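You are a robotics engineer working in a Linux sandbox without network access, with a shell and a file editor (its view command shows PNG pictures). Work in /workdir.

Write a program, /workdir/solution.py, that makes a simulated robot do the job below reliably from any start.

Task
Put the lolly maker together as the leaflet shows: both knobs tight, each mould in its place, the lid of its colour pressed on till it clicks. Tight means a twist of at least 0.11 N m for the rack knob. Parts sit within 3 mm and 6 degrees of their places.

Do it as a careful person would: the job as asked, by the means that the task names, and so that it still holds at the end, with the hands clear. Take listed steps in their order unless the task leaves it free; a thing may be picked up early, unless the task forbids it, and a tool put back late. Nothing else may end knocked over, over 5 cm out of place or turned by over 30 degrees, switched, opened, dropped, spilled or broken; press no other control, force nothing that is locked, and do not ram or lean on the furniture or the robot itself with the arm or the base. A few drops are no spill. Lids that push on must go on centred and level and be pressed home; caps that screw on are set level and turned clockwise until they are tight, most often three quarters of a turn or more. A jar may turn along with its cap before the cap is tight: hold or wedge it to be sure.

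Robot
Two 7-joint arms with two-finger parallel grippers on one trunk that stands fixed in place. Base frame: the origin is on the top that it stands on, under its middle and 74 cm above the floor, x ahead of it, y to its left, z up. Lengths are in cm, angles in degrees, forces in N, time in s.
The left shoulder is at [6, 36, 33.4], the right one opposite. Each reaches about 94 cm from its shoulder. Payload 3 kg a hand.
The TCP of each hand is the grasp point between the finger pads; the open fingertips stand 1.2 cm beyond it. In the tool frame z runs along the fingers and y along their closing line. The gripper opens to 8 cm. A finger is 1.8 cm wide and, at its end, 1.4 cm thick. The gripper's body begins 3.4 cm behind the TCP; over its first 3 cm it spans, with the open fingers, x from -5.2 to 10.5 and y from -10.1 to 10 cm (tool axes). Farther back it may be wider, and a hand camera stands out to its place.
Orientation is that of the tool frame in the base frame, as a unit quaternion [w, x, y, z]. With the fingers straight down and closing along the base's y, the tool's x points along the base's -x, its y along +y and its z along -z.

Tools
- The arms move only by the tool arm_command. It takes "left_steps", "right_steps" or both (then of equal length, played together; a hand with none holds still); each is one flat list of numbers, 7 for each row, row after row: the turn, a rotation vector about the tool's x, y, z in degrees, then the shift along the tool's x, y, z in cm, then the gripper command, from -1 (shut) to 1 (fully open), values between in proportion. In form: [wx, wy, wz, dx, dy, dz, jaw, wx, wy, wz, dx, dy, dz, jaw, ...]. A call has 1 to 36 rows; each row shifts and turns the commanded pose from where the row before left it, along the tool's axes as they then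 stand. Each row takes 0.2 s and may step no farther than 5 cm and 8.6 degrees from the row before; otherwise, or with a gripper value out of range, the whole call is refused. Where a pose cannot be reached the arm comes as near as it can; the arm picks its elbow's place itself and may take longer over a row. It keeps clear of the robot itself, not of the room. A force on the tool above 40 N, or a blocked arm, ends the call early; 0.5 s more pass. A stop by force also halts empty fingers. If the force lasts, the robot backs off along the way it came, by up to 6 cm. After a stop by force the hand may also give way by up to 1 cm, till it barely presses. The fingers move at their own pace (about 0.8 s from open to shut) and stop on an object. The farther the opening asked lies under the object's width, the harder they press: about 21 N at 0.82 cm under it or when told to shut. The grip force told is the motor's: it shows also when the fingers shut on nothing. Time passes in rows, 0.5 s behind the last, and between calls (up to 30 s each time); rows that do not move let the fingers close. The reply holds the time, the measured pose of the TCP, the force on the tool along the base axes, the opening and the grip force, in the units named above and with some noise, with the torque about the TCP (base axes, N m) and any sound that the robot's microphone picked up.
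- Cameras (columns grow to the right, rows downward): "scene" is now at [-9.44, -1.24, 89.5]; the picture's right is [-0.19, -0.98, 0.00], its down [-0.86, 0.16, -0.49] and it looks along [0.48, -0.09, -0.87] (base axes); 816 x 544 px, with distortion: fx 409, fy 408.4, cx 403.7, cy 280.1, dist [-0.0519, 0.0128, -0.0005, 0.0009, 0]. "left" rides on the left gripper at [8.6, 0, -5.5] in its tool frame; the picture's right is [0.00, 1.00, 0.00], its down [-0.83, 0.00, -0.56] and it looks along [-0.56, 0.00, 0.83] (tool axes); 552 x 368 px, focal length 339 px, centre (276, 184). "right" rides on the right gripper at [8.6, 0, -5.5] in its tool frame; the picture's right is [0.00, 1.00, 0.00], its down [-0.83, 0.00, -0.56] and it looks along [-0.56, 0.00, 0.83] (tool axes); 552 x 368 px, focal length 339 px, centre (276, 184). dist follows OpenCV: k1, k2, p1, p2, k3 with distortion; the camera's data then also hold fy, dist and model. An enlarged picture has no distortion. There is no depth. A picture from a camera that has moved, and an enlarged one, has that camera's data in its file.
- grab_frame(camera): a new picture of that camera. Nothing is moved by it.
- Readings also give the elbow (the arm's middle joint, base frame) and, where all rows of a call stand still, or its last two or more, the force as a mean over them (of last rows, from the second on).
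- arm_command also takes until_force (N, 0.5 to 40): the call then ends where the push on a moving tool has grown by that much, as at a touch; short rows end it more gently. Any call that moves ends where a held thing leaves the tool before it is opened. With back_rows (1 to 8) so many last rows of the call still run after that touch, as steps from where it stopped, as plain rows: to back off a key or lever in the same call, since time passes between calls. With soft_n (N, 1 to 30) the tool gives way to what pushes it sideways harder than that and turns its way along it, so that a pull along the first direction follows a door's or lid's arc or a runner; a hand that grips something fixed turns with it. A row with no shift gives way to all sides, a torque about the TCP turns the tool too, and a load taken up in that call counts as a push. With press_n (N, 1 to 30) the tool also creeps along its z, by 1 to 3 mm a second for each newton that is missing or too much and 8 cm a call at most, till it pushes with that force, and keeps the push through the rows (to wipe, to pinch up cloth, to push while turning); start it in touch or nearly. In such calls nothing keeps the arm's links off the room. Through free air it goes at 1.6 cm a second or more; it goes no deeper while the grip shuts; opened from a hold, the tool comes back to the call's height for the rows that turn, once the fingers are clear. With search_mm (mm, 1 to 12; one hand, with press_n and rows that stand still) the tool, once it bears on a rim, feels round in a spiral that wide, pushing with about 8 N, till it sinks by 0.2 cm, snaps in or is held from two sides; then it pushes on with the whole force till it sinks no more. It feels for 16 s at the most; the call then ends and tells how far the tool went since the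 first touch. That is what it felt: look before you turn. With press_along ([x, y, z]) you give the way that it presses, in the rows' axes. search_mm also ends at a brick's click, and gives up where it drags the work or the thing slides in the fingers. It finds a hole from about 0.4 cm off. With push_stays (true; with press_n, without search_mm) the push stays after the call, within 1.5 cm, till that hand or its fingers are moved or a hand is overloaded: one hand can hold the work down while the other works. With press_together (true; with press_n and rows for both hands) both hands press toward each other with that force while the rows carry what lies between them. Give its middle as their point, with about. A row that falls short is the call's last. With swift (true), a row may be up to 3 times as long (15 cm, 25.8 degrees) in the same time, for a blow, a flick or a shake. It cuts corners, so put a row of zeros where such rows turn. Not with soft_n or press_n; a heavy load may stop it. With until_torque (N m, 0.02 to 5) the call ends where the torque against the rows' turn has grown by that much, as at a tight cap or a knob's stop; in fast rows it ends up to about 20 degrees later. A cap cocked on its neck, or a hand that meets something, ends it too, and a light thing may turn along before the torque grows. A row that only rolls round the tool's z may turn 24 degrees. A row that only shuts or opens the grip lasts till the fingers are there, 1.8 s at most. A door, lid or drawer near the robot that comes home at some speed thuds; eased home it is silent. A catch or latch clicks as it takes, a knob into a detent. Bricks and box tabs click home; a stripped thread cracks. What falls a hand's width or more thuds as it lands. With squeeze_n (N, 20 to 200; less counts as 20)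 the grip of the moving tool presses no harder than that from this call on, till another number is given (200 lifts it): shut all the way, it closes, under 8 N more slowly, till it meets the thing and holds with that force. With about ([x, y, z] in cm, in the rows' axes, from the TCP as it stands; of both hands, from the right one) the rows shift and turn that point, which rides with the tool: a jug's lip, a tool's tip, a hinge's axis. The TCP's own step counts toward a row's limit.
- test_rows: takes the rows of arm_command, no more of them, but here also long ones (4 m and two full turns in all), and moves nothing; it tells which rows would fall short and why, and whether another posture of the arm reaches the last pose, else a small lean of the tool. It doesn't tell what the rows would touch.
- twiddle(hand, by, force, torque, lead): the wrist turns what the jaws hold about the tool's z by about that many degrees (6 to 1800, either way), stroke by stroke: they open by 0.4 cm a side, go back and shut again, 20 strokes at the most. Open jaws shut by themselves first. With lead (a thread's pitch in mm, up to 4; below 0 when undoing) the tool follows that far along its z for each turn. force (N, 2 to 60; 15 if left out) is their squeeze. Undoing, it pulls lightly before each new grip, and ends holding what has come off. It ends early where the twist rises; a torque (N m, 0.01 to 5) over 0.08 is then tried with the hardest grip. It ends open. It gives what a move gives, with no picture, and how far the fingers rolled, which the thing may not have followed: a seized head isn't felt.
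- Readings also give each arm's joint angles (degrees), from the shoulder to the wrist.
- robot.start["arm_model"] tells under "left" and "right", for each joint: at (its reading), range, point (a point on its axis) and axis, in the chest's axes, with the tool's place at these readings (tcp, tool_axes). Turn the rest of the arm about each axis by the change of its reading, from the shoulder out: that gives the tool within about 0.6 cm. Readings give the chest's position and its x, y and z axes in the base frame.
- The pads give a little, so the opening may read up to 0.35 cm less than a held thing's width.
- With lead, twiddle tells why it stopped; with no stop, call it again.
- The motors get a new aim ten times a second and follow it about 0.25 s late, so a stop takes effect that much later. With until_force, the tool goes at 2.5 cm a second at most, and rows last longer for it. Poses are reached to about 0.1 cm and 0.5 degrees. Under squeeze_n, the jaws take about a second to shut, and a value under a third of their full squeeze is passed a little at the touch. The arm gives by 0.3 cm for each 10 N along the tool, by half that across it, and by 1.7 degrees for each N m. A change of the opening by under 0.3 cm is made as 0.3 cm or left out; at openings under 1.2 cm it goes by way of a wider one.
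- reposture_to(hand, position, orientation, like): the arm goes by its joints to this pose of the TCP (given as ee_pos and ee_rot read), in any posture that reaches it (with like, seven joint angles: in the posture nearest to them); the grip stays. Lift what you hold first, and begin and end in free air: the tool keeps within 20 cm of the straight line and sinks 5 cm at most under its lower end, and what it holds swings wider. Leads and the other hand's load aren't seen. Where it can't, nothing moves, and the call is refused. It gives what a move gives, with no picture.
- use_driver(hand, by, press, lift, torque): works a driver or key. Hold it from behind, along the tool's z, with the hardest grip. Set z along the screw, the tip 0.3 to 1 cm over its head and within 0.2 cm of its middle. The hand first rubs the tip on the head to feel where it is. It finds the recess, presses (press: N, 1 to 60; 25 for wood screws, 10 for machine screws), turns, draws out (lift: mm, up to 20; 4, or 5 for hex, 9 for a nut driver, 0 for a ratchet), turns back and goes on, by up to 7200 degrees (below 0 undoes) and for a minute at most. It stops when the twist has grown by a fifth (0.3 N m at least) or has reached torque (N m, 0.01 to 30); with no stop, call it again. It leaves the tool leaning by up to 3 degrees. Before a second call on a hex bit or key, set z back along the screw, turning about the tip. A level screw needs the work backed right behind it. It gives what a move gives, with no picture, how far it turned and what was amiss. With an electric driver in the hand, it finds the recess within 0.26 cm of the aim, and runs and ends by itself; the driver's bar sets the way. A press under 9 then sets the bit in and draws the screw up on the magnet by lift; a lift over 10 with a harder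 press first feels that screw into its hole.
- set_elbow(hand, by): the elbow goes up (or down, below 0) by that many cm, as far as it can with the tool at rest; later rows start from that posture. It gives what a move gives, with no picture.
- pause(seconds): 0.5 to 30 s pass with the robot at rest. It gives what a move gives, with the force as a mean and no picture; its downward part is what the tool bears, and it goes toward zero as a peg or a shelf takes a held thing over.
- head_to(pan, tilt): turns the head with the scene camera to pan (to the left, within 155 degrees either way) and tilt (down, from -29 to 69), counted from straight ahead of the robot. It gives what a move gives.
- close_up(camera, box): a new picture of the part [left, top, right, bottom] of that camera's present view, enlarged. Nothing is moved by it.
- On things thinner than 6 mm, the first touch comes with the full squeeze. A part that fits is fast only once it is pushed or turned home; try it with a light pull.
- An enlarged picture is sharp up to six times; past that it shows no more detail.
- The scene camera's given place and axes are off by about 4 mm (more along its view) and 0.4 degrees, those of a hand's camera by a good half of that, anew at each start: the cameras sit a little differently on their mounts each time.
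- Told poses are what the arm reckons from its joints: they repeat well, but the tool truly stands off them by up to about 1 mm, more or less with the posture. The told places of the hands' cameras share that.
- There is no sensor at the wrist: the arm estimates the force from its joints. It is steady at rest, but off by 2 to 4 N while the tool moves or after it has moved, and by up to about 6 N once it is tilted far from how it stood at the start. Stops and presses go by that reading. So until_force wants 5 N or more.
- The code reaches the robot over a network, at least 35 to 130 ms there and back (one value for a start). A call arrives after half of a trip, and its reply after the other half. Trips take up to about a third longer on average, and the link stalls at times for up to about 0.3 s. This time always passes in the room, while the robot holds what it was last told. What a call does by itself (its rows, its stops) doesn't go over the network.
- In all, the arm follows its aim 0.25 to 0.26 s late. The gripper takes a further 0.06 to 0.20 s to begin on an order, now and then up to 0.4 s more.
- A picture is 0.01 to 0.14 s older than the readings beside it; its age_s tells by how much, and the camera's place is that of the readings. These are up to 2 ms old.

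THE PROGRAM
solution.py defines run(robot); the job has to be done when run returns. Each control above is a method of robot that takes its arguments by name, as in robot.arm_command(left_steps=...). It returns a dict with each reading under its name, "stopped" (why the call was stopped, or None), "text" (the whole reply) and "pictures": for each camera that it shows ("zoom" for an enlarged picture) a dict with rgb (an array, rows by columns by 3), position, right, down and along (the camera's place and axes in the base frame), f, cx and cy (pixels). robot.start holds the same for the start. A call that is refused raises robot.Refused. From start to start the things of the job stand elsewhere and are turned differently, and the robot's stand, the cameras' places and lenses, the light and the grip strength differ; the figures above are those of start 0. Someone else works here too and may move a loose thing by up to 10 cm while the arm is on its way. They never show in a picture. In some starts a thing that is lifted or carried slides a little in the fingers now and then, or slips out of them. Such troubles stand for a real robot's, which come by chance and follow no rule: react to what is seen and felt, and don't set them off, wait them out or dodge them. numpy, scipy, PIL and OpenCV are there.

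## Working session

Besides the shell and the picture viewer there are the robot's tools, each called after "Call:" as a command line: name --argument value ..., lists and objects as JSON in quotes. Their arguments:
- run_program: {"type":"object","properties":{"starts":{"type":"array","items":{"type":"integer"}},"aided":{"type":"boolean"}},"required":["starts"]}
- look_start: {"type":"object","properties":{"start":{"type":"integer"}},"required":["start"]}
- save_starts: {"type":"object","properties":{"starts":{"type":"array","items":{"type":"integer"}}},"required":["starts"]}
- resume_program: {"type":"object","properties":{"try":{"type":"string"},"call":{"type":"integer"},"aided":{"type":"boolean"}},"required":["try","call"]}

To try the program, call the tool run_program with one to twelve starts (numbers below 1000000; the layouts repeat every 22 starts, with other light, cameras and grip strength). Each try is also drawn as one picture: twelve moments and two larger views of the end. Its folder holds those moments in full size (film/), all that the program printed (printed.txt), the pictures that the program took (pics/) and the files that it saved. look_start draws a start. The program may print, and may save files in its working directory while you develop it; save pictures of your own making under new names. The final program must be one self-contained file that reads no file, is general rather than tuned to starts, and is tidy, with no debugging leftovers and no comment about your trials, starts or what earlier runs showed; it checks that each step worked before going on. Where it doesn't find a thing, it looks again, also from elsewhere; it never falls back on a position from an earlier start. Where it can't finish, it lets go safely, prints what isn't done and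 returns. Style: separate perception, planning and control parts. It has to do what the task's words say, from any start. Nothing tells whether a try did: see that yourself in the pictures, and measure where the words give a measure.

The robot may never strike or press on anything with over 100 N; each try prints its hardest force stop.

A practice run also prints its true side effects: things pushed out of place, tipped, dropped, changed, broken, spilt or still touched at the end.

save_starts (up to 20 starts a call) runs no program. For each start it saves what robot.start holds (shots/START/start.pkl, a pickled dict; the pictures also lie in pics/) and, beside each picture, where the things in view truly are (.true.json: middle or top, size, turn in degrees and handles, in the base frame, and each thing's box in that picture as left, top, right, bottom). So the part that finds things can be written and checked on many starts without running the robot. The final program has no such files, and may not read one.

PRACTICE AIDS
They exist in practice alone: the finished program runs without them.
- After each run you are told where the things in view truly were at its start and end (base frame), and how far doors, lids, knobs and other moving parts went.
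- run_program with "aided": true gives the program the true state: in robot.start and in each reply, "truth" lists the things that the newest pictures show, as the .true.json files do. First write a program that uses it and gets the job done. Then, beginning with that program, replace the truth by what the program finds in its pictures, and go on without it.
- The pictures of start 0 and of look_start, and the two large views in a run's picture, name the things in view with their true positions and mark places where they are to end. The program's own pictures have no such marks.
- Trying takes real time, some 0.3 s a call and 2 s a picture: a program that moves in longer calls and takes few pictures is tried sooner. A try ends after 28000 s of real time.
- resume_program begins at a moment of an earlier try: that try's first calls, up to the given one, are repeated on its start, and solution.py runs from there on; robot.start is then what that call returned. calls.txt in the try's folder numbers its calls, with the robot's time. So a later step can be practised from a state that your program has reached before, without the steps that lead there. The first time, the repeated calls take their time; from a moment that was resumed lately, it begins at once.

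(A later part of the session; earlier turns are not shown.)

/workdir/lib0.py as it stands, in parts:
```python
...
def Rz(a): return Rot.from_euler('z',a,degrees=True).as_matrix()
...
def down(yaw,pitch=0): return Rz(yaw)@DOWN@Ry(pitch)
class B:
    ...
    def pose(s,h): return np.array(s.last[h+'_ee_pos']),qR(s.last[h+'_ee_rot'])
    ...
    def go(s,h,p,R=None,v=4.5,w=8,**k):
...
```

Call:
run_program --starts '[0]' --aided true

```text
start 0: the program ran to its end; ended at 7 s after 10 calls; force stops 0; side effects: none; picture: runs/004_start0/film.png
truly, at the start (base frame, cm): lolly stand middle [46.5, 0.4, 3.0], turned 40.0 degrees; mould rack middle [22.3, -17.3, 2.2], turned 45.0 degrees; red lolly mould middle [28.1, -24.9, 4.1], turned 45.0 degrees; yellow lolly mould middle [47.3, -14.2, 3.3], turned 116.0 degrees; green lolly mould middle [31.0, -35.1, 4.1], turned 155.0 degrees; green lolly mould middle [18.2, -7.6, 3.3], turned -63.0 degrees; red lolly mould middle [29.1, -42.7, 1.5], turned 43.0 degrees; yellow lolly mould middle [55.4, -11.6, 3.3], turned 75.0 degrees; rack knob middle [78.0, 12.1, 1.6], turned 1.0 degrees; rack knob middle [80.3, 17.8, 1.6], turned 35.0 degrees; red lolly lid middle [70.6, 22.3, 5.5], turned 47.0 degrees; yellow lolly lid middle [71.3, 1.1, 2.3], turned 147.0 degrees; green lolly lid middle [70.2, 32.9, 5.5], turned 47.0 degrees; green lolly lid middle [77.0, 33.0, 3.1], turned -106.0 degrees; red lolly lid middle [65.1, 27.3, 5.5], turned 47.0 degrees; yellow lolly lid middle [75.7, 27.8, 5.5], turned 47.0 degrees
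truly, at the end (base frame, cm): lolly stand middle [46.5, 0.4, 3.0], turned 40.0 degrees; mould rack middle [22.3, -17.3, 2.2], turned 45.0 degrees; red lolly mould middle [28.1, -24.9, 4.1], turned 45.0 degrees; yellow lolly mould middle [47.3, -14.2, 3.3], turned 116.0 degrees; green lolly mould middle [31.0, -35.1, 4.1], turned 155.0 degrees; green lolly mould middle [18.2, -7.6, 3.3], turned -63.0 degrees; red lolly mould middle [29.1, -42.7, 1.5], turned 43.0 degrees; yellow lolly mould middle [55.4, -11.6, 3.3], turned 75.0 degrees; rack knob middle [78.0, 12.1, 1.6], turned 1.0 degrees; rack knob middle [80.3, 17.8, 1.6], turned 35.0 degrees; red lolly lid middle [70.6, 22.3, 5.5], turned 47.0 degrees; yellow lolly lid middle [71.3, 1.1, 2.3], turned 147.0 degrees; green lolly lid middle [70.2, 32.9, 5.5], turned 47.0 degrees; green lolly lid middle [77.0, 33.0, 3.1], turned -106.0 degrees; red lolly lid middle [65.1, 27.3, 5.5], turned 47.0 degrees; yellow lolly lid middle [75.7, 27.8, 5.5], turned 47.0 degrees
['Refused', 'start']
2.61 times; it has an f, cx and cy of its own dict_keys(['zoom'])
left go [65. 45. 36.] err [ 0.01  0.04 -0.03] [ 0.1  0.1 -0. ] None [-1.4, 7.5, -7.7, 104.9, 1.2, 67.8, -9.6] t 1.6
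t: 1.6
left_ee_pos: [65.01, 45.04, 35.97]
left_ee_rot: [-0.001, 0.001, 1.0, -0.001]
left_contact_force: [-0.1, -1.4, -1.9]
left_torque: [0.04, -0.05, -0.05]
left_finger_gap: 8.0
left_grip_force: 0.1
left_joint angles: [-1.4, 7.5, -7.7, 104.9, 1.2, 67.8, -9.6]
left_elbow: [18.19, 37.4, 63.71]
right_ee_pos: [54.47, -22.86, 33.48]
right_ee_rot: [0.0, 0.0, 1.0, 0.001]
right_contact_force: [0.1, 0.2, 0.3]
right_torque: [-0.02, 0.0, 0.0]
right_finger_gap: 8.0
right_grip_force: 0.1
right_joint angles: [9.9, -7.8, 5.1, 127.2, 0.9, 60.6, 14.5]
right_elbow: [9.7, -34.6, 65.8]
left joints allow a turn about the tool's z of: [200.0, -130.0]
chest position: [-0.0, 0.01, 33.4]
chest axes: [[1.0, 0.0, 0.0], [0.0, 1.0, 0.0], [0.0, 0.0, 1.0]]
head pan, tilt: [-10.7, 60.5] dict_keys([])
right go [45. -2. 30.] err [-0.01 -0.04 -0.02] [-0.1  0.  -0.3] None [28.4, -3.2, 12.6, 127.2, 0.8, 56.0, -94.8] t 5.6
taken {'position': array([51.16, -8.07, 35.41]), 'right': array([-0.7042, -0.71  ,  0.0029]), 'down': array([-0.5861,  0.5838,  0.5617]), 'along': array([-0.4006,  0.3939, -0.8273]), 'f': 338.9, 'cx': 276.0, 'cy': 184.0, 'age_s': 0.05}
right go [38.  5. 24.] err [-0.02  0.09 -0.04] [0.1 0.3 0.2] None [31.8, 2.6, 15.5, 130.9, 25.7, 48.7, -104.9] t 6.8
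2.00 times; it has an f, cx and cy of its own {'position': array([45.04, -1.98, 26.17]), 'right': array([-0.7108, -0.7034,  0.0013]), 'down': array([-0.4127,  0.4185,  0.809 ]), 'along': array([-0.5696,  0.5746, -0.5878]), 'f': 677.8, 'cx': 552.0, 'cy': 368.0, 'age_s': 0.023}
```

```bash
cd /workdir; ls -R runs/004_start0; cat runs/004_start0/calls.txt
```

```text
runs/004_start0:
calls.txt
film
film.png
pics
printed.txt
solution.py

runs/004_start0/film:
00_0s.png
01_0s.png
02_0s.png
03_6s.png
04_6s.png
05_6s.png
06_6s.png
07_6s.png
08_6s.png
09_7s.png
10_7s.png
11_7s.png

runs/004_start0/pics:
000_left.json
000_left.png
000_right.json
000_right.png
000_scene.json
000_scene.png
001_zoom.json
001_zoom.png
005_right.json
005_right.png
007_right.json
007_right.png
008_zoom.json
008_zoom.png
009_zoom.json
009_zoom.png
010_zoom.json
010_zoom.png
011_zoom.json
011_zoom.png
1 0.1 s close_up
2 1.6 s arm_command
3 5.6 s arm_command
4 5.7 s grab_frame
5 6.8 s arm_command
6 6.9 s grab_frame
7 7.0 s close_up
8 7.0 s close_up
9 7.1 s close_up
10 7.2 s close_up
```

View /workdir/runs/004_start0/pics/007_right.png

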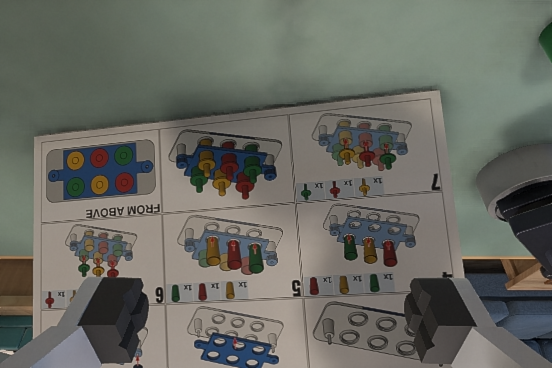

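View /workdir/runs/004_start0/pics/008_zoom.png

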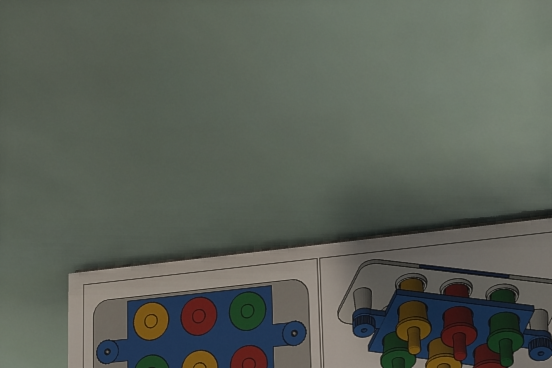

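```bash
cd /workdir; cat lib0.py > solution.py; cat >> solution.py <<'E'
def tiles(robot,cam,box,nx,ny,name):
    l,t,r,b=box; w=(r-l)/nx; h=(b-t)/ny
    rows=[]
    for j in range(ny):
        rows.append(np.hstack([robot.close_up(camera=cam,box=[l+i*w,t+j*h,l+(i+1)*w,t+(j+1)*h])['pictures']['zoom']['rgb'] for i in range(nx)]))
    cv2.imwrite(name,np.vstack(rows)[::-1,::-1,::-1])
def run(robot):
    b=B(robot)
    r=b.go('left',[65,45,36])
    r=b.go('right',[45,-2,34],down(135))
    r=b.go('right',[36,8,33],down(135,-15))
    r=robot.grab_frame(camera='right')
    tiles(robot,'right',[0,0,552,368],3,3,'leaf.png')
E
```

```text
(no output)
```

Call:
run_program --starts '[0]'

```text
start 0: the program ran to its end; ended at 7 s after 13 calls; force stops 0; side effects: none; picture: runs/005_start0/film.png
truly, at the start (base frame, cm): lolly stand middle [46.5, 0.4, 3.0], turned 40.0 degrees; mould rack middle [22.3, -17.3, 2.2], turned 45.0 degrees; red lolly mould middle [28.1, -24.9, 4.1], turned 45.0 degrees; yellow lolly mould middle [47.3, -14.2, 3.3], turned 116.0 degrees; green lolly mould middle [31.0, -35.1, 4.1], turned 155.0 degrees; green lolly mould middle [18.2, -7.6, 3.3], turned -63.0 degrees; red lolly mould middle [29.1, -42.7, 1.5], turned 43.0 degrees; yellow lolly mould middle [55.4, -11.6, 3.3], turned 75.0 degrees; rack knob middle [78.0, 12.1, 1.6], turned 1.0 degrees; rack knob middle [80.3, 17.8, 1.6], turned 35.0 degrees; red lolly lid middle [70.6, 22.3, 5.5], turned 47.0 degrees; yellow lolly lid middle [71.3, 1.1, 2.3], turned 147.0 degrees; green lolly lid middle [70.2, 32.9, 5.5], turned 47.0 degrees; green lolly lid middle [77.0, 33.0, 3.1], turned -106.0 degrees; red lolly lid middle [65.1, 27.3, 5.5], turned 47.0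 degrees; yellow lolly lid middle [75.7, 27.8, 5.5], turned 47.0 degrees
truly, at the end (base frame, cm): lolly stand middle [46.5, 0.4, 3.0], turned 40.0 degrees; mould rack middle [22.3, -17.3, 2.2], turned 45.0 degrees; red lolly mould middle [28.1, -24.9, 4.1], turned 45.0 degrees; yellow lolly mould middle [47.3, -14.2, 3.3], turned 116.0 degrees; green lolly mould middle [31.0, -35.1, 4.1], turned 155.0 degrees; green lolly mould middle [18.2, -7.6, 3.3], turned -63.0 degrees; red lolly mould middle [29.1, -42.7, 1.5], turned 43.0 degrees; yellow lolly mould middle [55.4, -11.6, 3.3], turned 75.0 degrees; rack knob middle [78.0, 12.1, 1.6], turned 1.0 degrees; rack knob middle [80.3, 17.8, 1.6], turned 35.0 degrees; red lolly lid middle [70.6, 22.3, 5.5], turned 47.0 degrees; yellow lolly lid middle [71.3, 1.1, 2.3], turned 147.0 degrees; green lolly lid middle [70.2, 32.9, 5.5], turned 47.0 degrees; green lolly lid middle [77.0, 33.0, 3.1], turned -106.0 degrees; red lolly lid middle [65.1, 27.3, 5.5], turned 47.0 degrees; yellow lolly lid middle [75.7, 27.8, 5.5], turned 47.0 degrees
left go [65. 45. 36.] err [ 0.03  0.03 -0.04] [0.2 0.2 0.1] None [-1.5, 7.6, -7.7, 104.7, 1.3, 67.9, -9.7] t 1.4
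right go [45. -2. 34.] err [-0.06  0.01  0.05] [ 0.   0.1 -0.2] None [29.2, -5.7, 11.7, 123.9, 1.2, 61.6, -94.9] t 5.4
right go [36.  8. 33.] err [-0.01 -0.01 -0.08] [-0.   0.2  0.2] None [34.9, -3.2, 16.3, 123.5, 18.3, 59.3, -92.9] t 6.6
```

View /workdir/runs/005_start0/leaf.png

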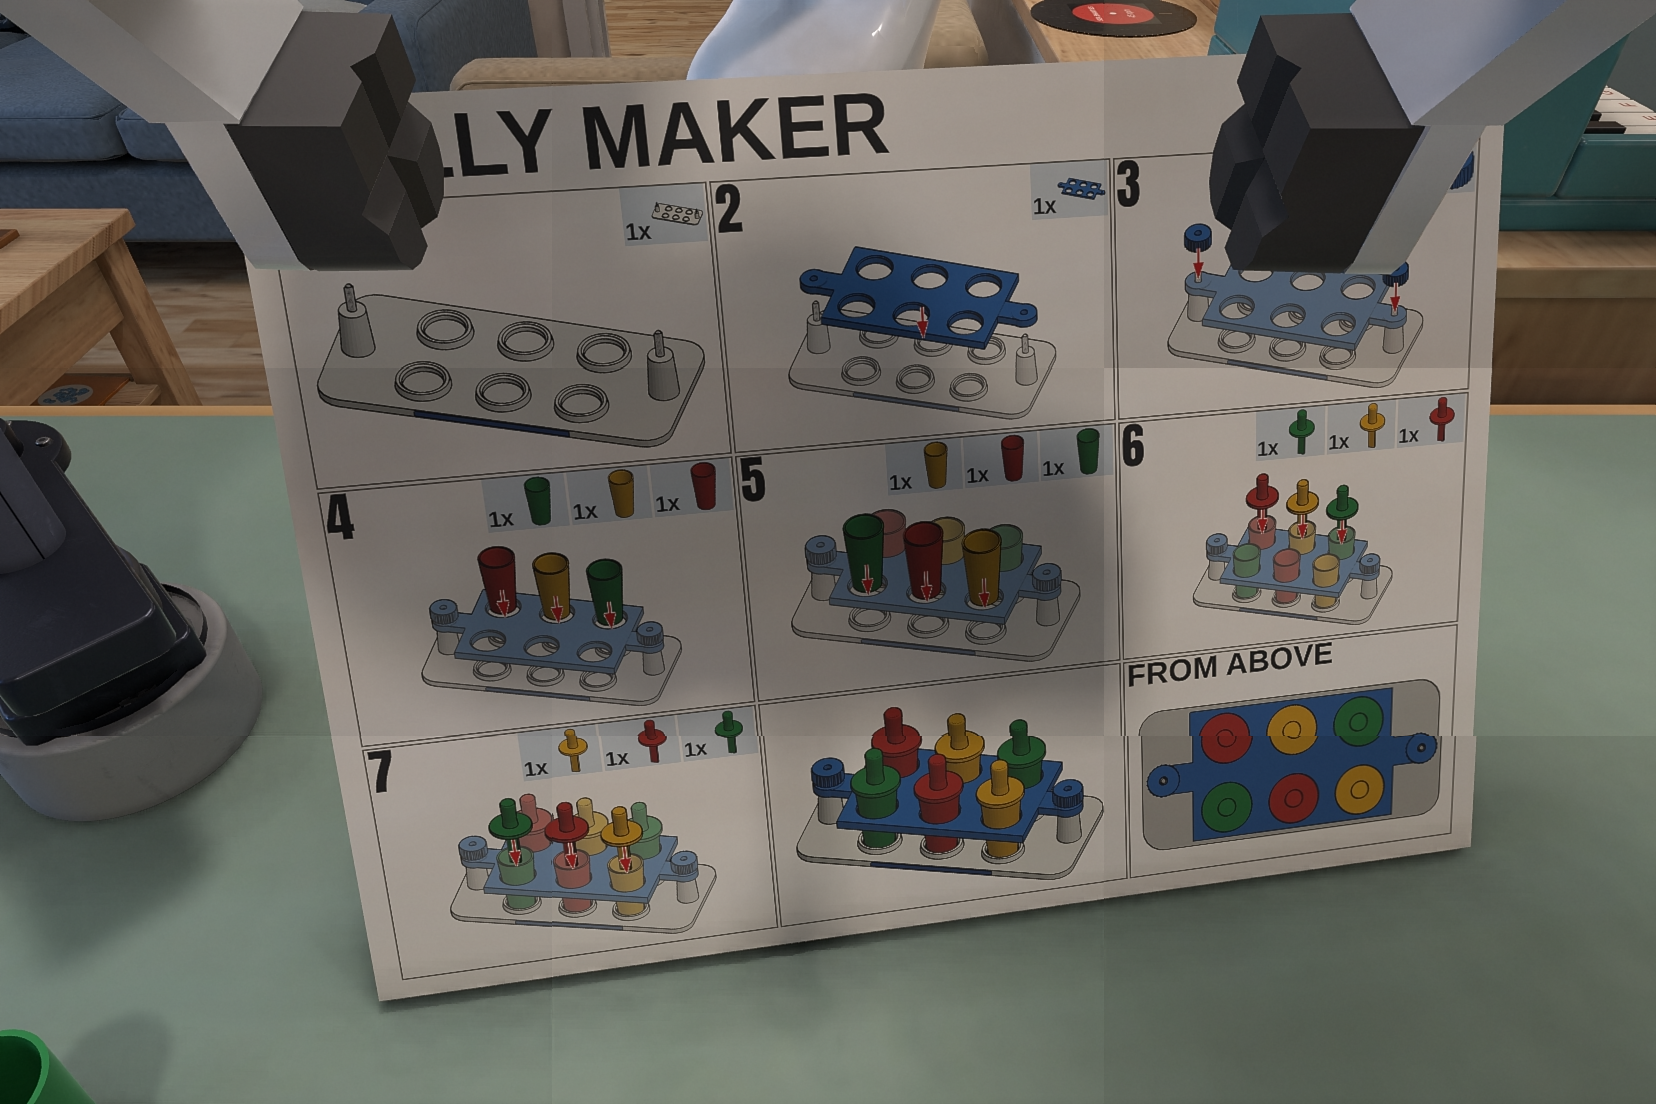

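```bash
cd /workdir; cat >> lib0.py <<'E'
CAM=np.array([8.6,0,-5.5]); ALONG=np.array([-.5615,0,.8275])
def lookpose(P,yaw,elev,d):
    # camera looks at P along heading yaw, elev degrees below horizontal
    R=down(yaw,elev-55.84)
    return np.array(P)-R@ALONG*d-R@CAM,R
def proj(c,P):
    v=np.array(P)-c['position']; z=v@c['along']
    return c['cx']+c['f']*(v@c['right'])/z, c['cy']+c['f']*(v@c['down'])/z, z
def camof(b,h):
    p,R=b.pose(h)
    return dict(position=p+R@CAM,along=R@ALONG,right=R[:,1],down=R@np.array([-.8275,0,-.5615]),f=338.9,cx=276,cy=184)
def zoomat(b,h,P,w):
    u,v,z=proj(camof(b,h),P); hw=max(46,338.9*w/z/2); hh=hw*2/3
    u=np.clip(u,hw,552-hw); v=np.clip(v,hh,368-hh)
    return b.r.close_up(camera=h,box=[float(u-hw),float(v-hh),float(u+hw),float(v+hh)])
E
cat lib0.py > solution.py; cat >> solution.py <<'E'
def run(robot):
    b=B(robot)
    print(robot.start['truth'][:2] if isinstance(robot.start['truth'],list) else robot.start['truth'])
    r=b.go('left',[65,45,36])
    S=np.array([46.5,0.4,0]); ex=Rz(40)[:,0]; ey=Rz(40)[:,1]
    # stand from above
    b.go('right',*lookpose(S,130,80,30)); robot.grab_frame(camera='right')
    zoomat(b,'right',S,28); zoomat(b,'right',S+ex*8,14); zoomat(b,'right',S-ex*8,14)
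    b.go('right',*lookpose(S+[0,0,3],130,25,30)); robot.grab_frame(camera='right')
    zoomat(b,'right',S+[0,0,3],28); zoomat(b,'right',S+ex*10+[0,0,3],10); zoomat(b,'right',S-ey*3,8)
    zoomat(b,'right',[47.3,-14.2,3.3],12)
    b.go('right',[45,-10,30],down(60))
    K=np.array([22.3,-17.3,2.2])
    b.go('right',*lookpose(K,135,85,32)); robot.grab_frame(camera='right')
    zoomat(b,'right',K,28); zoomat(b,'right',K+[7,7,0],10)
    b.go('right',[45,-25,30],down(90))
    b.go('right',[45,-25,30],down(0))
    # lids
    b.go('left',*lookpose([71.3,1.1,2.3],-33,70,24)); robot.grab_frame(camera='left')
    zoomat(b,'left',[71.3,1.1,2.3],12); zoomat(b,'left',[78,12.1,1.6],6)
    b.go('left',*lookpose([71.3,1.1,2.3],-70,35,26)); robot.grab_frame(camera='left')
    zoomat(b,'left',[71.3,1.1,2.3],12)
    b.go('left',*lookpose([70,25,5],-10,40,30)); robot.grab_frame(camera='left')
    zoomat(b,'left',[65.1,27.3,6.5],10); zoomat(b,'left',[65.1,20,4],14); zoomat(b,'left',[77,33,3],14)
    b.go('left',*lookpose([78,12.1,1.6],-20,50,25)); robot.grab_frame(camera='left')
    zoomat(b,'left',[78,12.1,1.6],6)
E
```

```text
(no output)
```

Call:
run_program --starts '[0]' --aided true

```text
start 0: the program ran to its end; ended at 28 s after 34 calls; force stops 0; side effects: none; picture: runs/006_start0/film.png
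truly, at the start (base frame, cm): lolly stand middle [46.5, 0.4, 3.0], turned 40.0 degrees; mould rack middle [22.3, -17.3, 2.2], turned 45.0 degrees; red lolly mould middle [28.1, -24.9, 4.1], turned 45.0 degrees; yellow lolly mould middle [47.3, -14.2, 3.3], turned 116.0 degrees; green lolly mould middle [31.0, -35.1, 4.1], turned 155.0 degrees; green lolly mould middle [18.2, -7.6, 3.3], turned -63.0 degrees; red lolly mould middle [29.1, -42.7, 1.5], turned 43.0 degrees; yellow lolly mould middle [55.4, -11.6, 3.3], turned 75.0 degrees; rack knob middle [78.0, 12.1, 1.6], turned 1.0 degrees; rack knob middle [80.3, 17.8, 1.6], turned 35.0 degrees; red lolly lid middle [70.6, 22.3, 5.5], turned 47.0 degrees; yellow lolly lid middle [71.3, 1.1, 2.3], turned 147.0 degrees; green lolly lid middle [70.2, 32.9, 5.5], turned 47.0 degrees; green lolly lid middle [77.0, 33.0, 3.1], turned -106.0 degrees; red lolly lid middle [65.1, 27.3, 5.5], turned 47.0 degrees; yellow lolly lid middle [75.7, 27.8, 5.5], turned 47.0 degrees
truly, at the end (base frame, cm): lolly stand middle [46.5, 0.4, 3.0], turned 40.0 degrees; mould rack middle [22.3, -17.3, 2.2], turned 45.0 degrees; red lolly mould middle [28.1, -24.9, 4.1], turned 45.0 degrees; yellow lolly mould middle [47.3, -14.2, 3.3], turned 116.0 degrees; green lolly mould middle [31.0, -35.1, 4.1], turned 155.0 degrees; green lolly mould middle [18.2, -7.6, 3.3], turned -63.0 degrees; red lolly mould middle [29.1, -42.7, 1.5], turned 43.0 degrees; yellow lolly mould middle [55.4, -11.6, 3.3], turned 75.0 degrees; rack knob middle [78.0, 12.1, 1.6], turned 1.0 degrees; rack knob middle [80.3, 17.8, 1.6], turned 35.0 degrees; red lolly lid middle [70.6, 22.3, 5.5], turned 47.0 degrees; yellow lolly lid middle [71.3, 1.1, 2.3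], turned 147.0 degrees; green lolly lid middle [70.2, 32.9, 5.5], turned 47.0 degrees; green lolly lid middle [77.0, 33.0, 3.1], turned -106.0 degrees; red lolly lid middle [65.1, 27.3, 5.5], turned 47.0 degrees; yellow lolly lid middle [75.7, 27.8, 5.5], turned 47.0 degrees
[{'name': 'lolly stand', 'centre': [46.5, 0.4, 3.0], 'size': [25.0, 11.6, 6.0], 'yaw': 40.0, 'tilt': 0, 'foot_top_z': [0.0, 6.0]}, {'name': 'mould rack', 'centre': [22.3, -17.3, 2.2], 'size': [24.2, 10.8, 0.8], 'yaw': 45.0, 'tilt': 0, 'foot_top_z': [1.8, 2.6]}]
left go [65. 45. 36.] err [0.03 0.06 0.  ] [ 0.1  0.1 -0. ] None [-1.5, 7.6, -7.7, 104.8, 1.2, 67.9, -9.7] t 1.5
right go [46.25  0.7  21.01] err [-0.07 -0.03  0.03] [-0.1 -0.1 -0.5] None [27.0, 11.9, 22.1, 123.4, -35.1, 55.2, -58.7] t 5.6
right go [ 57.42 -12.61  15.37] err [ 0.01 -0.11 -0.01] [ 0.3 -0.1  0. ] None [-7.3, 25.8, 25.8, 114.9, 21.5, 55.9, -127.0] t 7.8
right go [ 45. -10.  30.] err [-0.02  0.06 -0.07] [0.7 0.1 0.3] None [1.4, -13.3, 31.6, 136.4, 7.6, 55.1, -31.7] t 10.7
right go [ 20.86 -15.86  25.09] err [-0.06  0.09  0.13] [ 0.2 -0.3 -0. ] None [39.6, -52.1, 36.1, 171.2, 0.0, 63.7, -73.5] t 13.3
right go [ 45. -25.  30.] err [ 0.08 -0.05 -0.05] [-0.6 -0.1  0.1] None [7.6, -22.4, 7.7, 146.8, 3.8, 55.9, -77.4] t 15.5
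right go [ 45. -25.  30.] err [-0.05  0.03 -0.1 ] [ 0.1 -0.2  0.2] None [-8.0, -24.6, 23.1, 147.3, 11.2, 55.9, 7.1] t 18.4
left go [70.28  1.76 17.42] err [ 0.03 -0.02 -0.01] [0.  0.1 0.1] None [24.3, 54.7, 7.4, 55.5, -7.0, 84.4, -2.1] t 21.2
left go [67.43 11.72 15.13] err [-0.06  0.03 -0.02] [-0.3 -0.1 -0.2] None [-6.5, 30.9, 27.5, 113.1, 6.4, 26.2, -59.2] t 23.4
left go [56.99 27.29 21.34] err [-0.    0.05 -0.  ] [-0.1  0.   0.1] None [-1.4, 0.1, 11.1, 143.8, 0.0, 20.3, -0.5] t 25.7
left go [71.46 14.48 16.16] err [ 0.04 -0.06  0.02] [0.3 0.3 0. ] None [7.3, 33.6, 12.3, 98.8, -9.2, 43.1, 3.5] t 27.5
```

```bash
cd /workdir; cat > mt.py <<'E'
#!/usr/bin/env python3
# montage: mt.py out cols scale files...
import sys,cv2,numpy as np,os
out,cols,sc=sys.argv[1],int(sys.argv[2]),float(sys.argv[3])
ims=[]
for f in sys.argv[4:]:
    im=cv2.imread(f); im=cv2.resize(im,(int(552*sc),int(368*sc)),interpolation=cv2.INTER_AREA if im.shape[1]>552*sc else cv2.INTER_CUBIC)
    cv2.putText(im,os.path.basename(f)[:-4],(3,14),0,.45,(0,255,255),1); ims.append(im)
while len(ims)%cols: ims.append(ims[0]*0)
cv2.imwrite(out,np.vstack([np.hstack(ims[i:i+cols]) for i in range(0,len(ims),cols)]))
E
chmod +x mt.py; ls runs/006_start0/pics/*zoom.png | xargs -n1 basename | tr '\n' ' '; ./mt.py v/a.png 3 1 $(ls runs/006_start0/pics/*zoom.png | head -9);  ./mt.py v/b.png 3 1 $(ls runs/006_start0/pics/*zoom.png | tail -n +10)
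```

```text
005_zoom.png 006_zoom.png 007_zoom.png 010_zoom.png 011_zoom.png 012_zoom.png 013_zoom.png 018_zoom.png 019_zoom.png 025_zoom.png 026_zoom.png 029_zoom.png 033_zoom.png 034_zoom.png 035_zoom.png 038_zoom.png 
```

View /workdir/v/a.png

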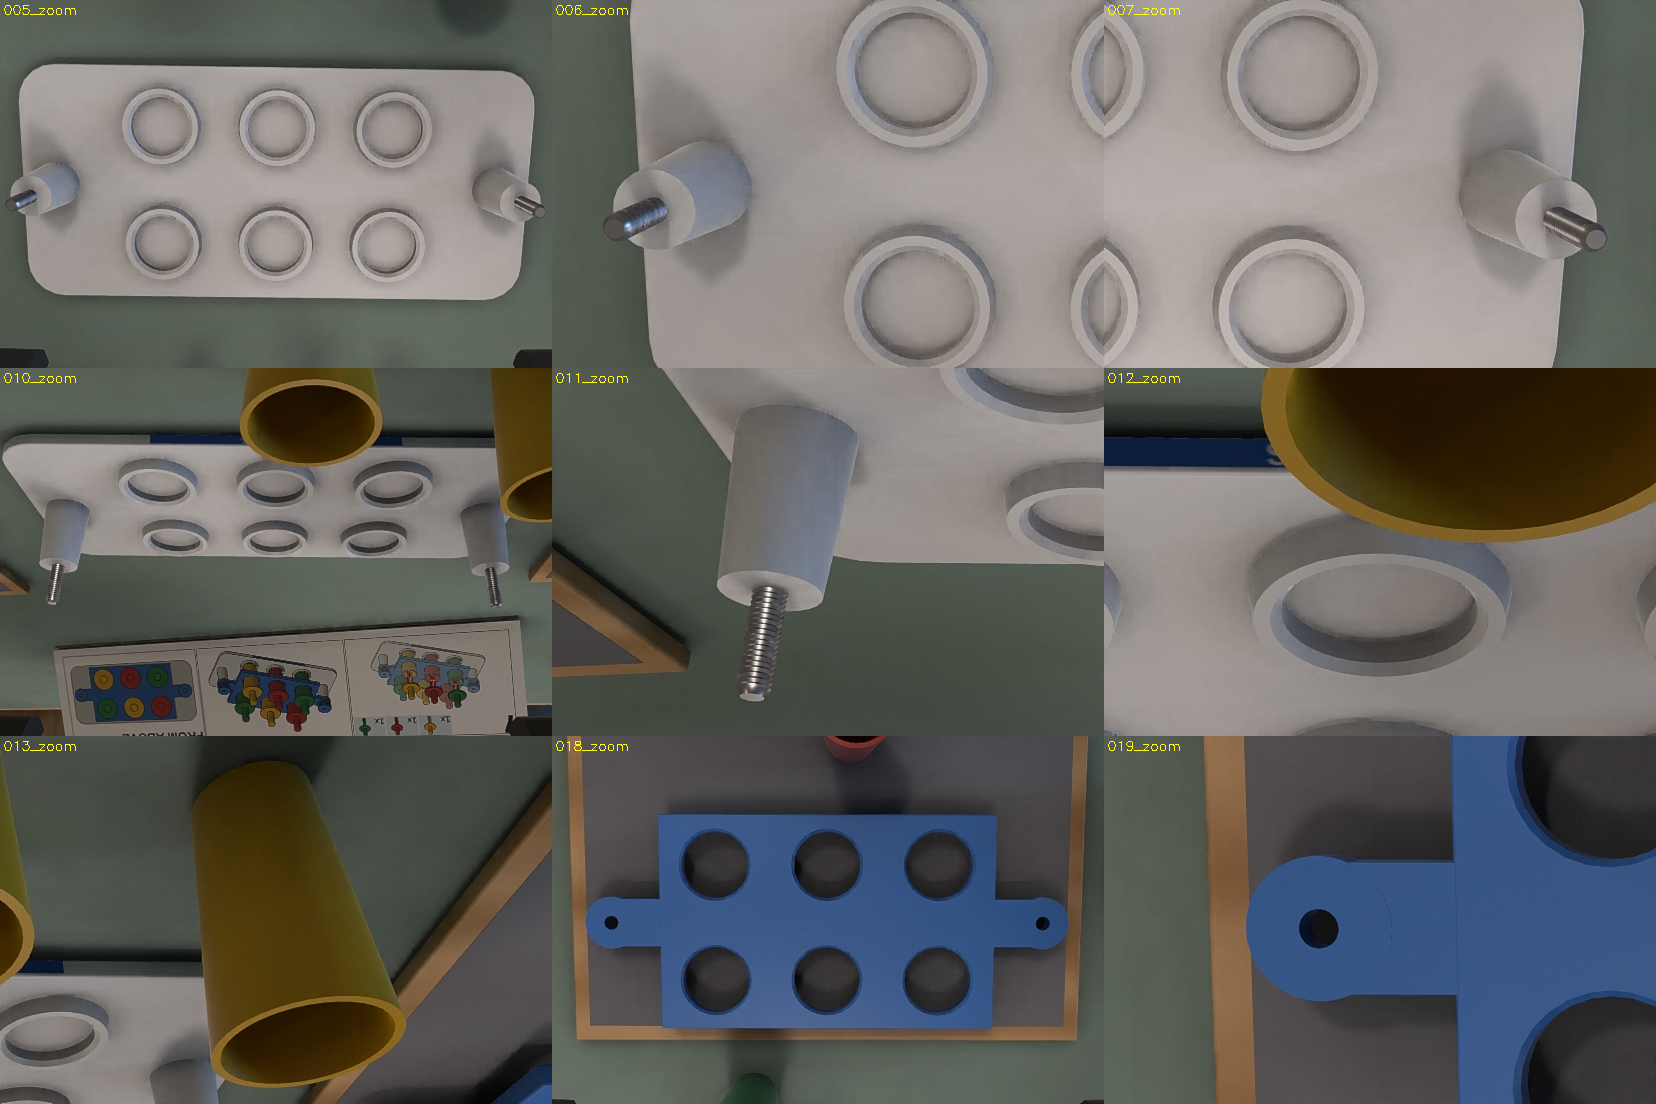

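View /workdir/v/b.png

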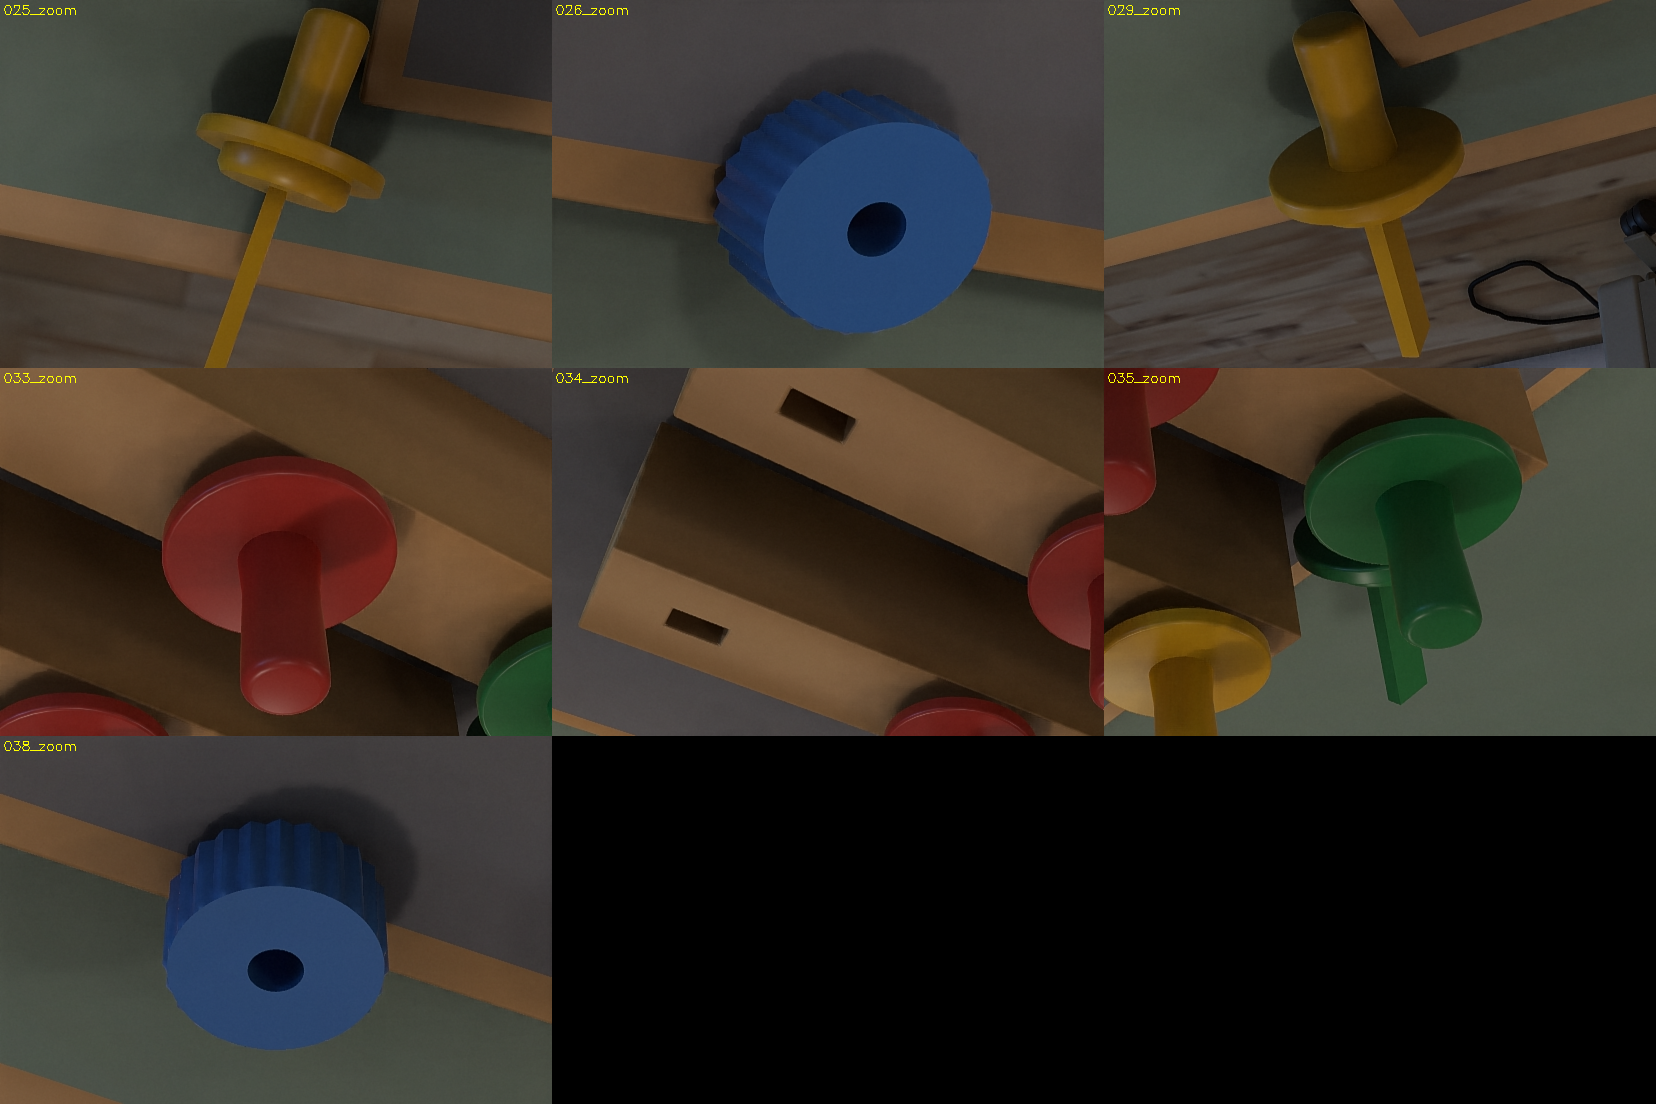

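```bash
cd /workdir; cat > meas.py <<'E'
import json,numpy as np,cv2
def cam(f):
    c=json.load(open(f+'.json')); c={k:(np.array(v) if isinstance(v,list) else v) for k,v in c.items()}; c['rgb']=cv2.imread(f+'.png')[...,::-1].copy(); return c
def ray(c,u,v):
    d=c['along']+c['right']*(u-c['cx'])/c['f']+c['down']*(v-c['cy'])/c['f']; return d/np.linalg.norm(d)
def onz(c,u,v,z):
    d=ray(c,u,v); return c['position']+d*(z-c['position'][2])/d[2]
def tri(obs):
    A=np.zeros((3,3));b=np.zeros(3)
    for c,u,v in obs:
        d=ray(c,u,v);M=np.eye(3)-np.outer(d,d);A+=M;b+=M@c['position']
    return np.linalg.solve(A,b)
def proj(c,P):
    v=np.array(P)-c['position']; z=v@c['along']
    return np.stack([c['cx']+c['f']*(v@c['right'])/z, c['cy']+c['f']*(v@c['down'])/z],-1)
def rect(c,O,ex,ey,W,H,s):
    X,Y=np.meshgrid(np.arange(-W*s/2,W*s/2)/s,np.arange(H*s/2,-H*s/2,-1)/s)
    uv=proj(c,O+X[...,None]*ex+Y[...,None]*ey).astype(np.float32)
    im=cv2.remap(c['rgb'],uv[...,0],uv[...,1],cv2.INTER_CUBIC)
    im=np.clip(im*1.5,0,255).astype(np.uint8)
    ov=im.copy()
    for k in range(-20,21):
        cv2.line(ov,(int(W*s/2+k*s),0),(int(W*s/2+k*s),int(H*s)),(255,255,255) if k else (255,0,0),1)
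        cv2.line(ov,(0,int(H*s/2+k*s)),(int(W*s),int(H*s/2+k*s)),(255,255,255) if k else (255,0,0),1)
    return cv2.addWeighted(im,.7,ov,.3,0)
E
python3 - <<'E'
from meas import *
P='runs/006_start0/pics/'
c={k:cam(P+f'{k:03d}_zoom') for k in (5,6,7,10,11,12,13,18,19,25,26,29,33,34,35,38)}
for k in (5,11,25): print({a:b for a,b in c[k].items() if a!='rgb'})
a=np.radians(40);R=np.array([[np.cos(a),np.sin(a),0],[-np.sin(a),np.cos(a),0],[0,0,1]]);S=np.array([46.5,.4,0])
L=lambda p:np.round(R@(p-S),2)
print('tip',L(tri([(c[6],64,227),(c[11],200,330)])),L(tri([(c[7],491,238),(c[10],495,235)])))
print('post top',L(tri([(c[6],101,208),(c[11],218,222)])))
for u,v,u2,v2 in [(161,126,157,116),(277,127,276,117),(393,129,393,118),(163,243,176,172),(275,244,275,173),(387,245,374,174)]:
    print('ring',L(tri([(c[5],u,v),(c[10],u2,v2)])))
for u,v in [(277,66),(277,297),(23,170),(530,170)]: print('edge',L(onz(c[5],u,v,.8)))
a=np.radians(45);R=np.array([[np.cos(a),np.sin(a),0],[-np.sin(a),np.cos(a),0],[0,0,1]]);S=np.array([22.3,-17.3,0])
for u,v in [(59,187),(490,187),(163,128),(275,128),(386,128),(164,244),(275,244),(385,244),(107,79),(445,79),(111,291),(440,292),(35,187)]: print('rack',L(onz(c[18],u,v,2.6)))
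for u,v in [(195,193),(235,193),(143,193),(300,125),(300,258),(215,120),(215,264)]: print('lug',L(onz(c[19],u,v,2.6)))
ims=[]
ez=np.array([0,0,1.])
def side(k,O,W=9,H=10,s=60,az=ez):
    d=O-c[k]['position']; ex=np.cross(d,az); ex/=np.linalg.norm(ex)
    return rect(c[k],O,ex,az,W,H,s)
ims.append(side(11,np.array([46.5,.4,3])+10.8*np.array([np.cos(.698),np.sin(.698),0]),W=5))
ims.append(side(13,np.array([47.3,-14.2,3.3]),W=6))
az=np.array([np.cos(np.radians(147))*np.sin(np.radians(115)),np.sin(np.radians(147))*np.sin(np.radians(115)),np.cos(np.radians(115))])
ims.append(side(25,np.array([71.3,1.1,2.3]),W=6,az=az))
ims.append(side(29,np.array([71.3,1.1,2.3]),W=6,az=az))
cv2.imwrite('v/a.png',np.hstack(ims)[...,::-1])
E
```

```text
{'position': array([49.92, -3.58, 29.45]), 'right': array([-0.7631, -0.6462,  0.0048]), 'down': array([-0.6354,  0.7517,  0.1763]), 'along': array([-0.1176,  0.1315, -0.9843]), 'f': 591.9, 'cx': 279.8, 'cy': 185.3, 'age_s': 0.043}
{'position': array([ 63.98, -20.54,  15.63]), 'right': array([-0.7686, -0.6397, -0.0029]), 'down': array([-0.2712,  0.3218,  0.9071]), 'along': array([-0.5794,  0.698 , -0.4208]), 'f': 1660.8, 'cx': 825.3, 'cy': 185.7, 'age_s': 0.041}
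{'position': array([64.41,  5.43, 24.65]), 'right': array([ 0.5462,  0.8377, -0.001 ]), 'down': array([ 0.7877, -0.5132,  0.3407]), 'along': array([ 0.2848, -0.1869, -0.9402]), 'f': 1103.8, 'cx': 275.2, 'cy': 184.3, 'age_s': 0.044}
tip [10.84 -0.24  5.84] [-10.74   0.03   5.69]
post top [10.89 -0.23  3.81]
ring [ 5.68 -3.    0.78]
ring [ 0.03 -2.98  0.82]
ring [-5.57 -2.91  0.83]
ring [5.69 2.8  0.92]
ring [0.11 2.82 0.97]
ring [-5.47  2.84  1.01]
edge [ 0.06 -5.87  0.8 ]
edge [0.02 5.66 0.8 ]
edge [12.45 -0.83  0.8 ]
edge [-12.37  -0.92   0.8 ]
rack [10.83  0.09  2.6 ]
rack [-10.74   0.1    2.6 ]
rack [ 5.58 -2.85  2.6 ]
rack [ 0.02 -2.84  2.6 ]
rack [-5.49 -2.84  2.6 ]
rack [5.63 2.98 2.6 ]
rack [0.02 2.99 2.6 ]
rack [-5.53  2.99  2.6 ]
rack [ 8.3  -5.25  2.6 ]
rack [-8.36 -5.24  2.6 ]
rack [8.36 5.4  2.6 ]
rack [-8.36  5.46  2.6 ]
rack [12.04  0.09  2.6 ]
lug [11.17  0.09  2.6 ]
lug [10.46  0.09  2.6 ]
lug [12.1   0.08  2.6 ]
lug [ 9.26 -1.13  2.6 ]
lug [9.33 1.26 2.6 ]
lug [10.77 -1.22  2.6 ]
lug [10.86  1.36  2.6 ]
```

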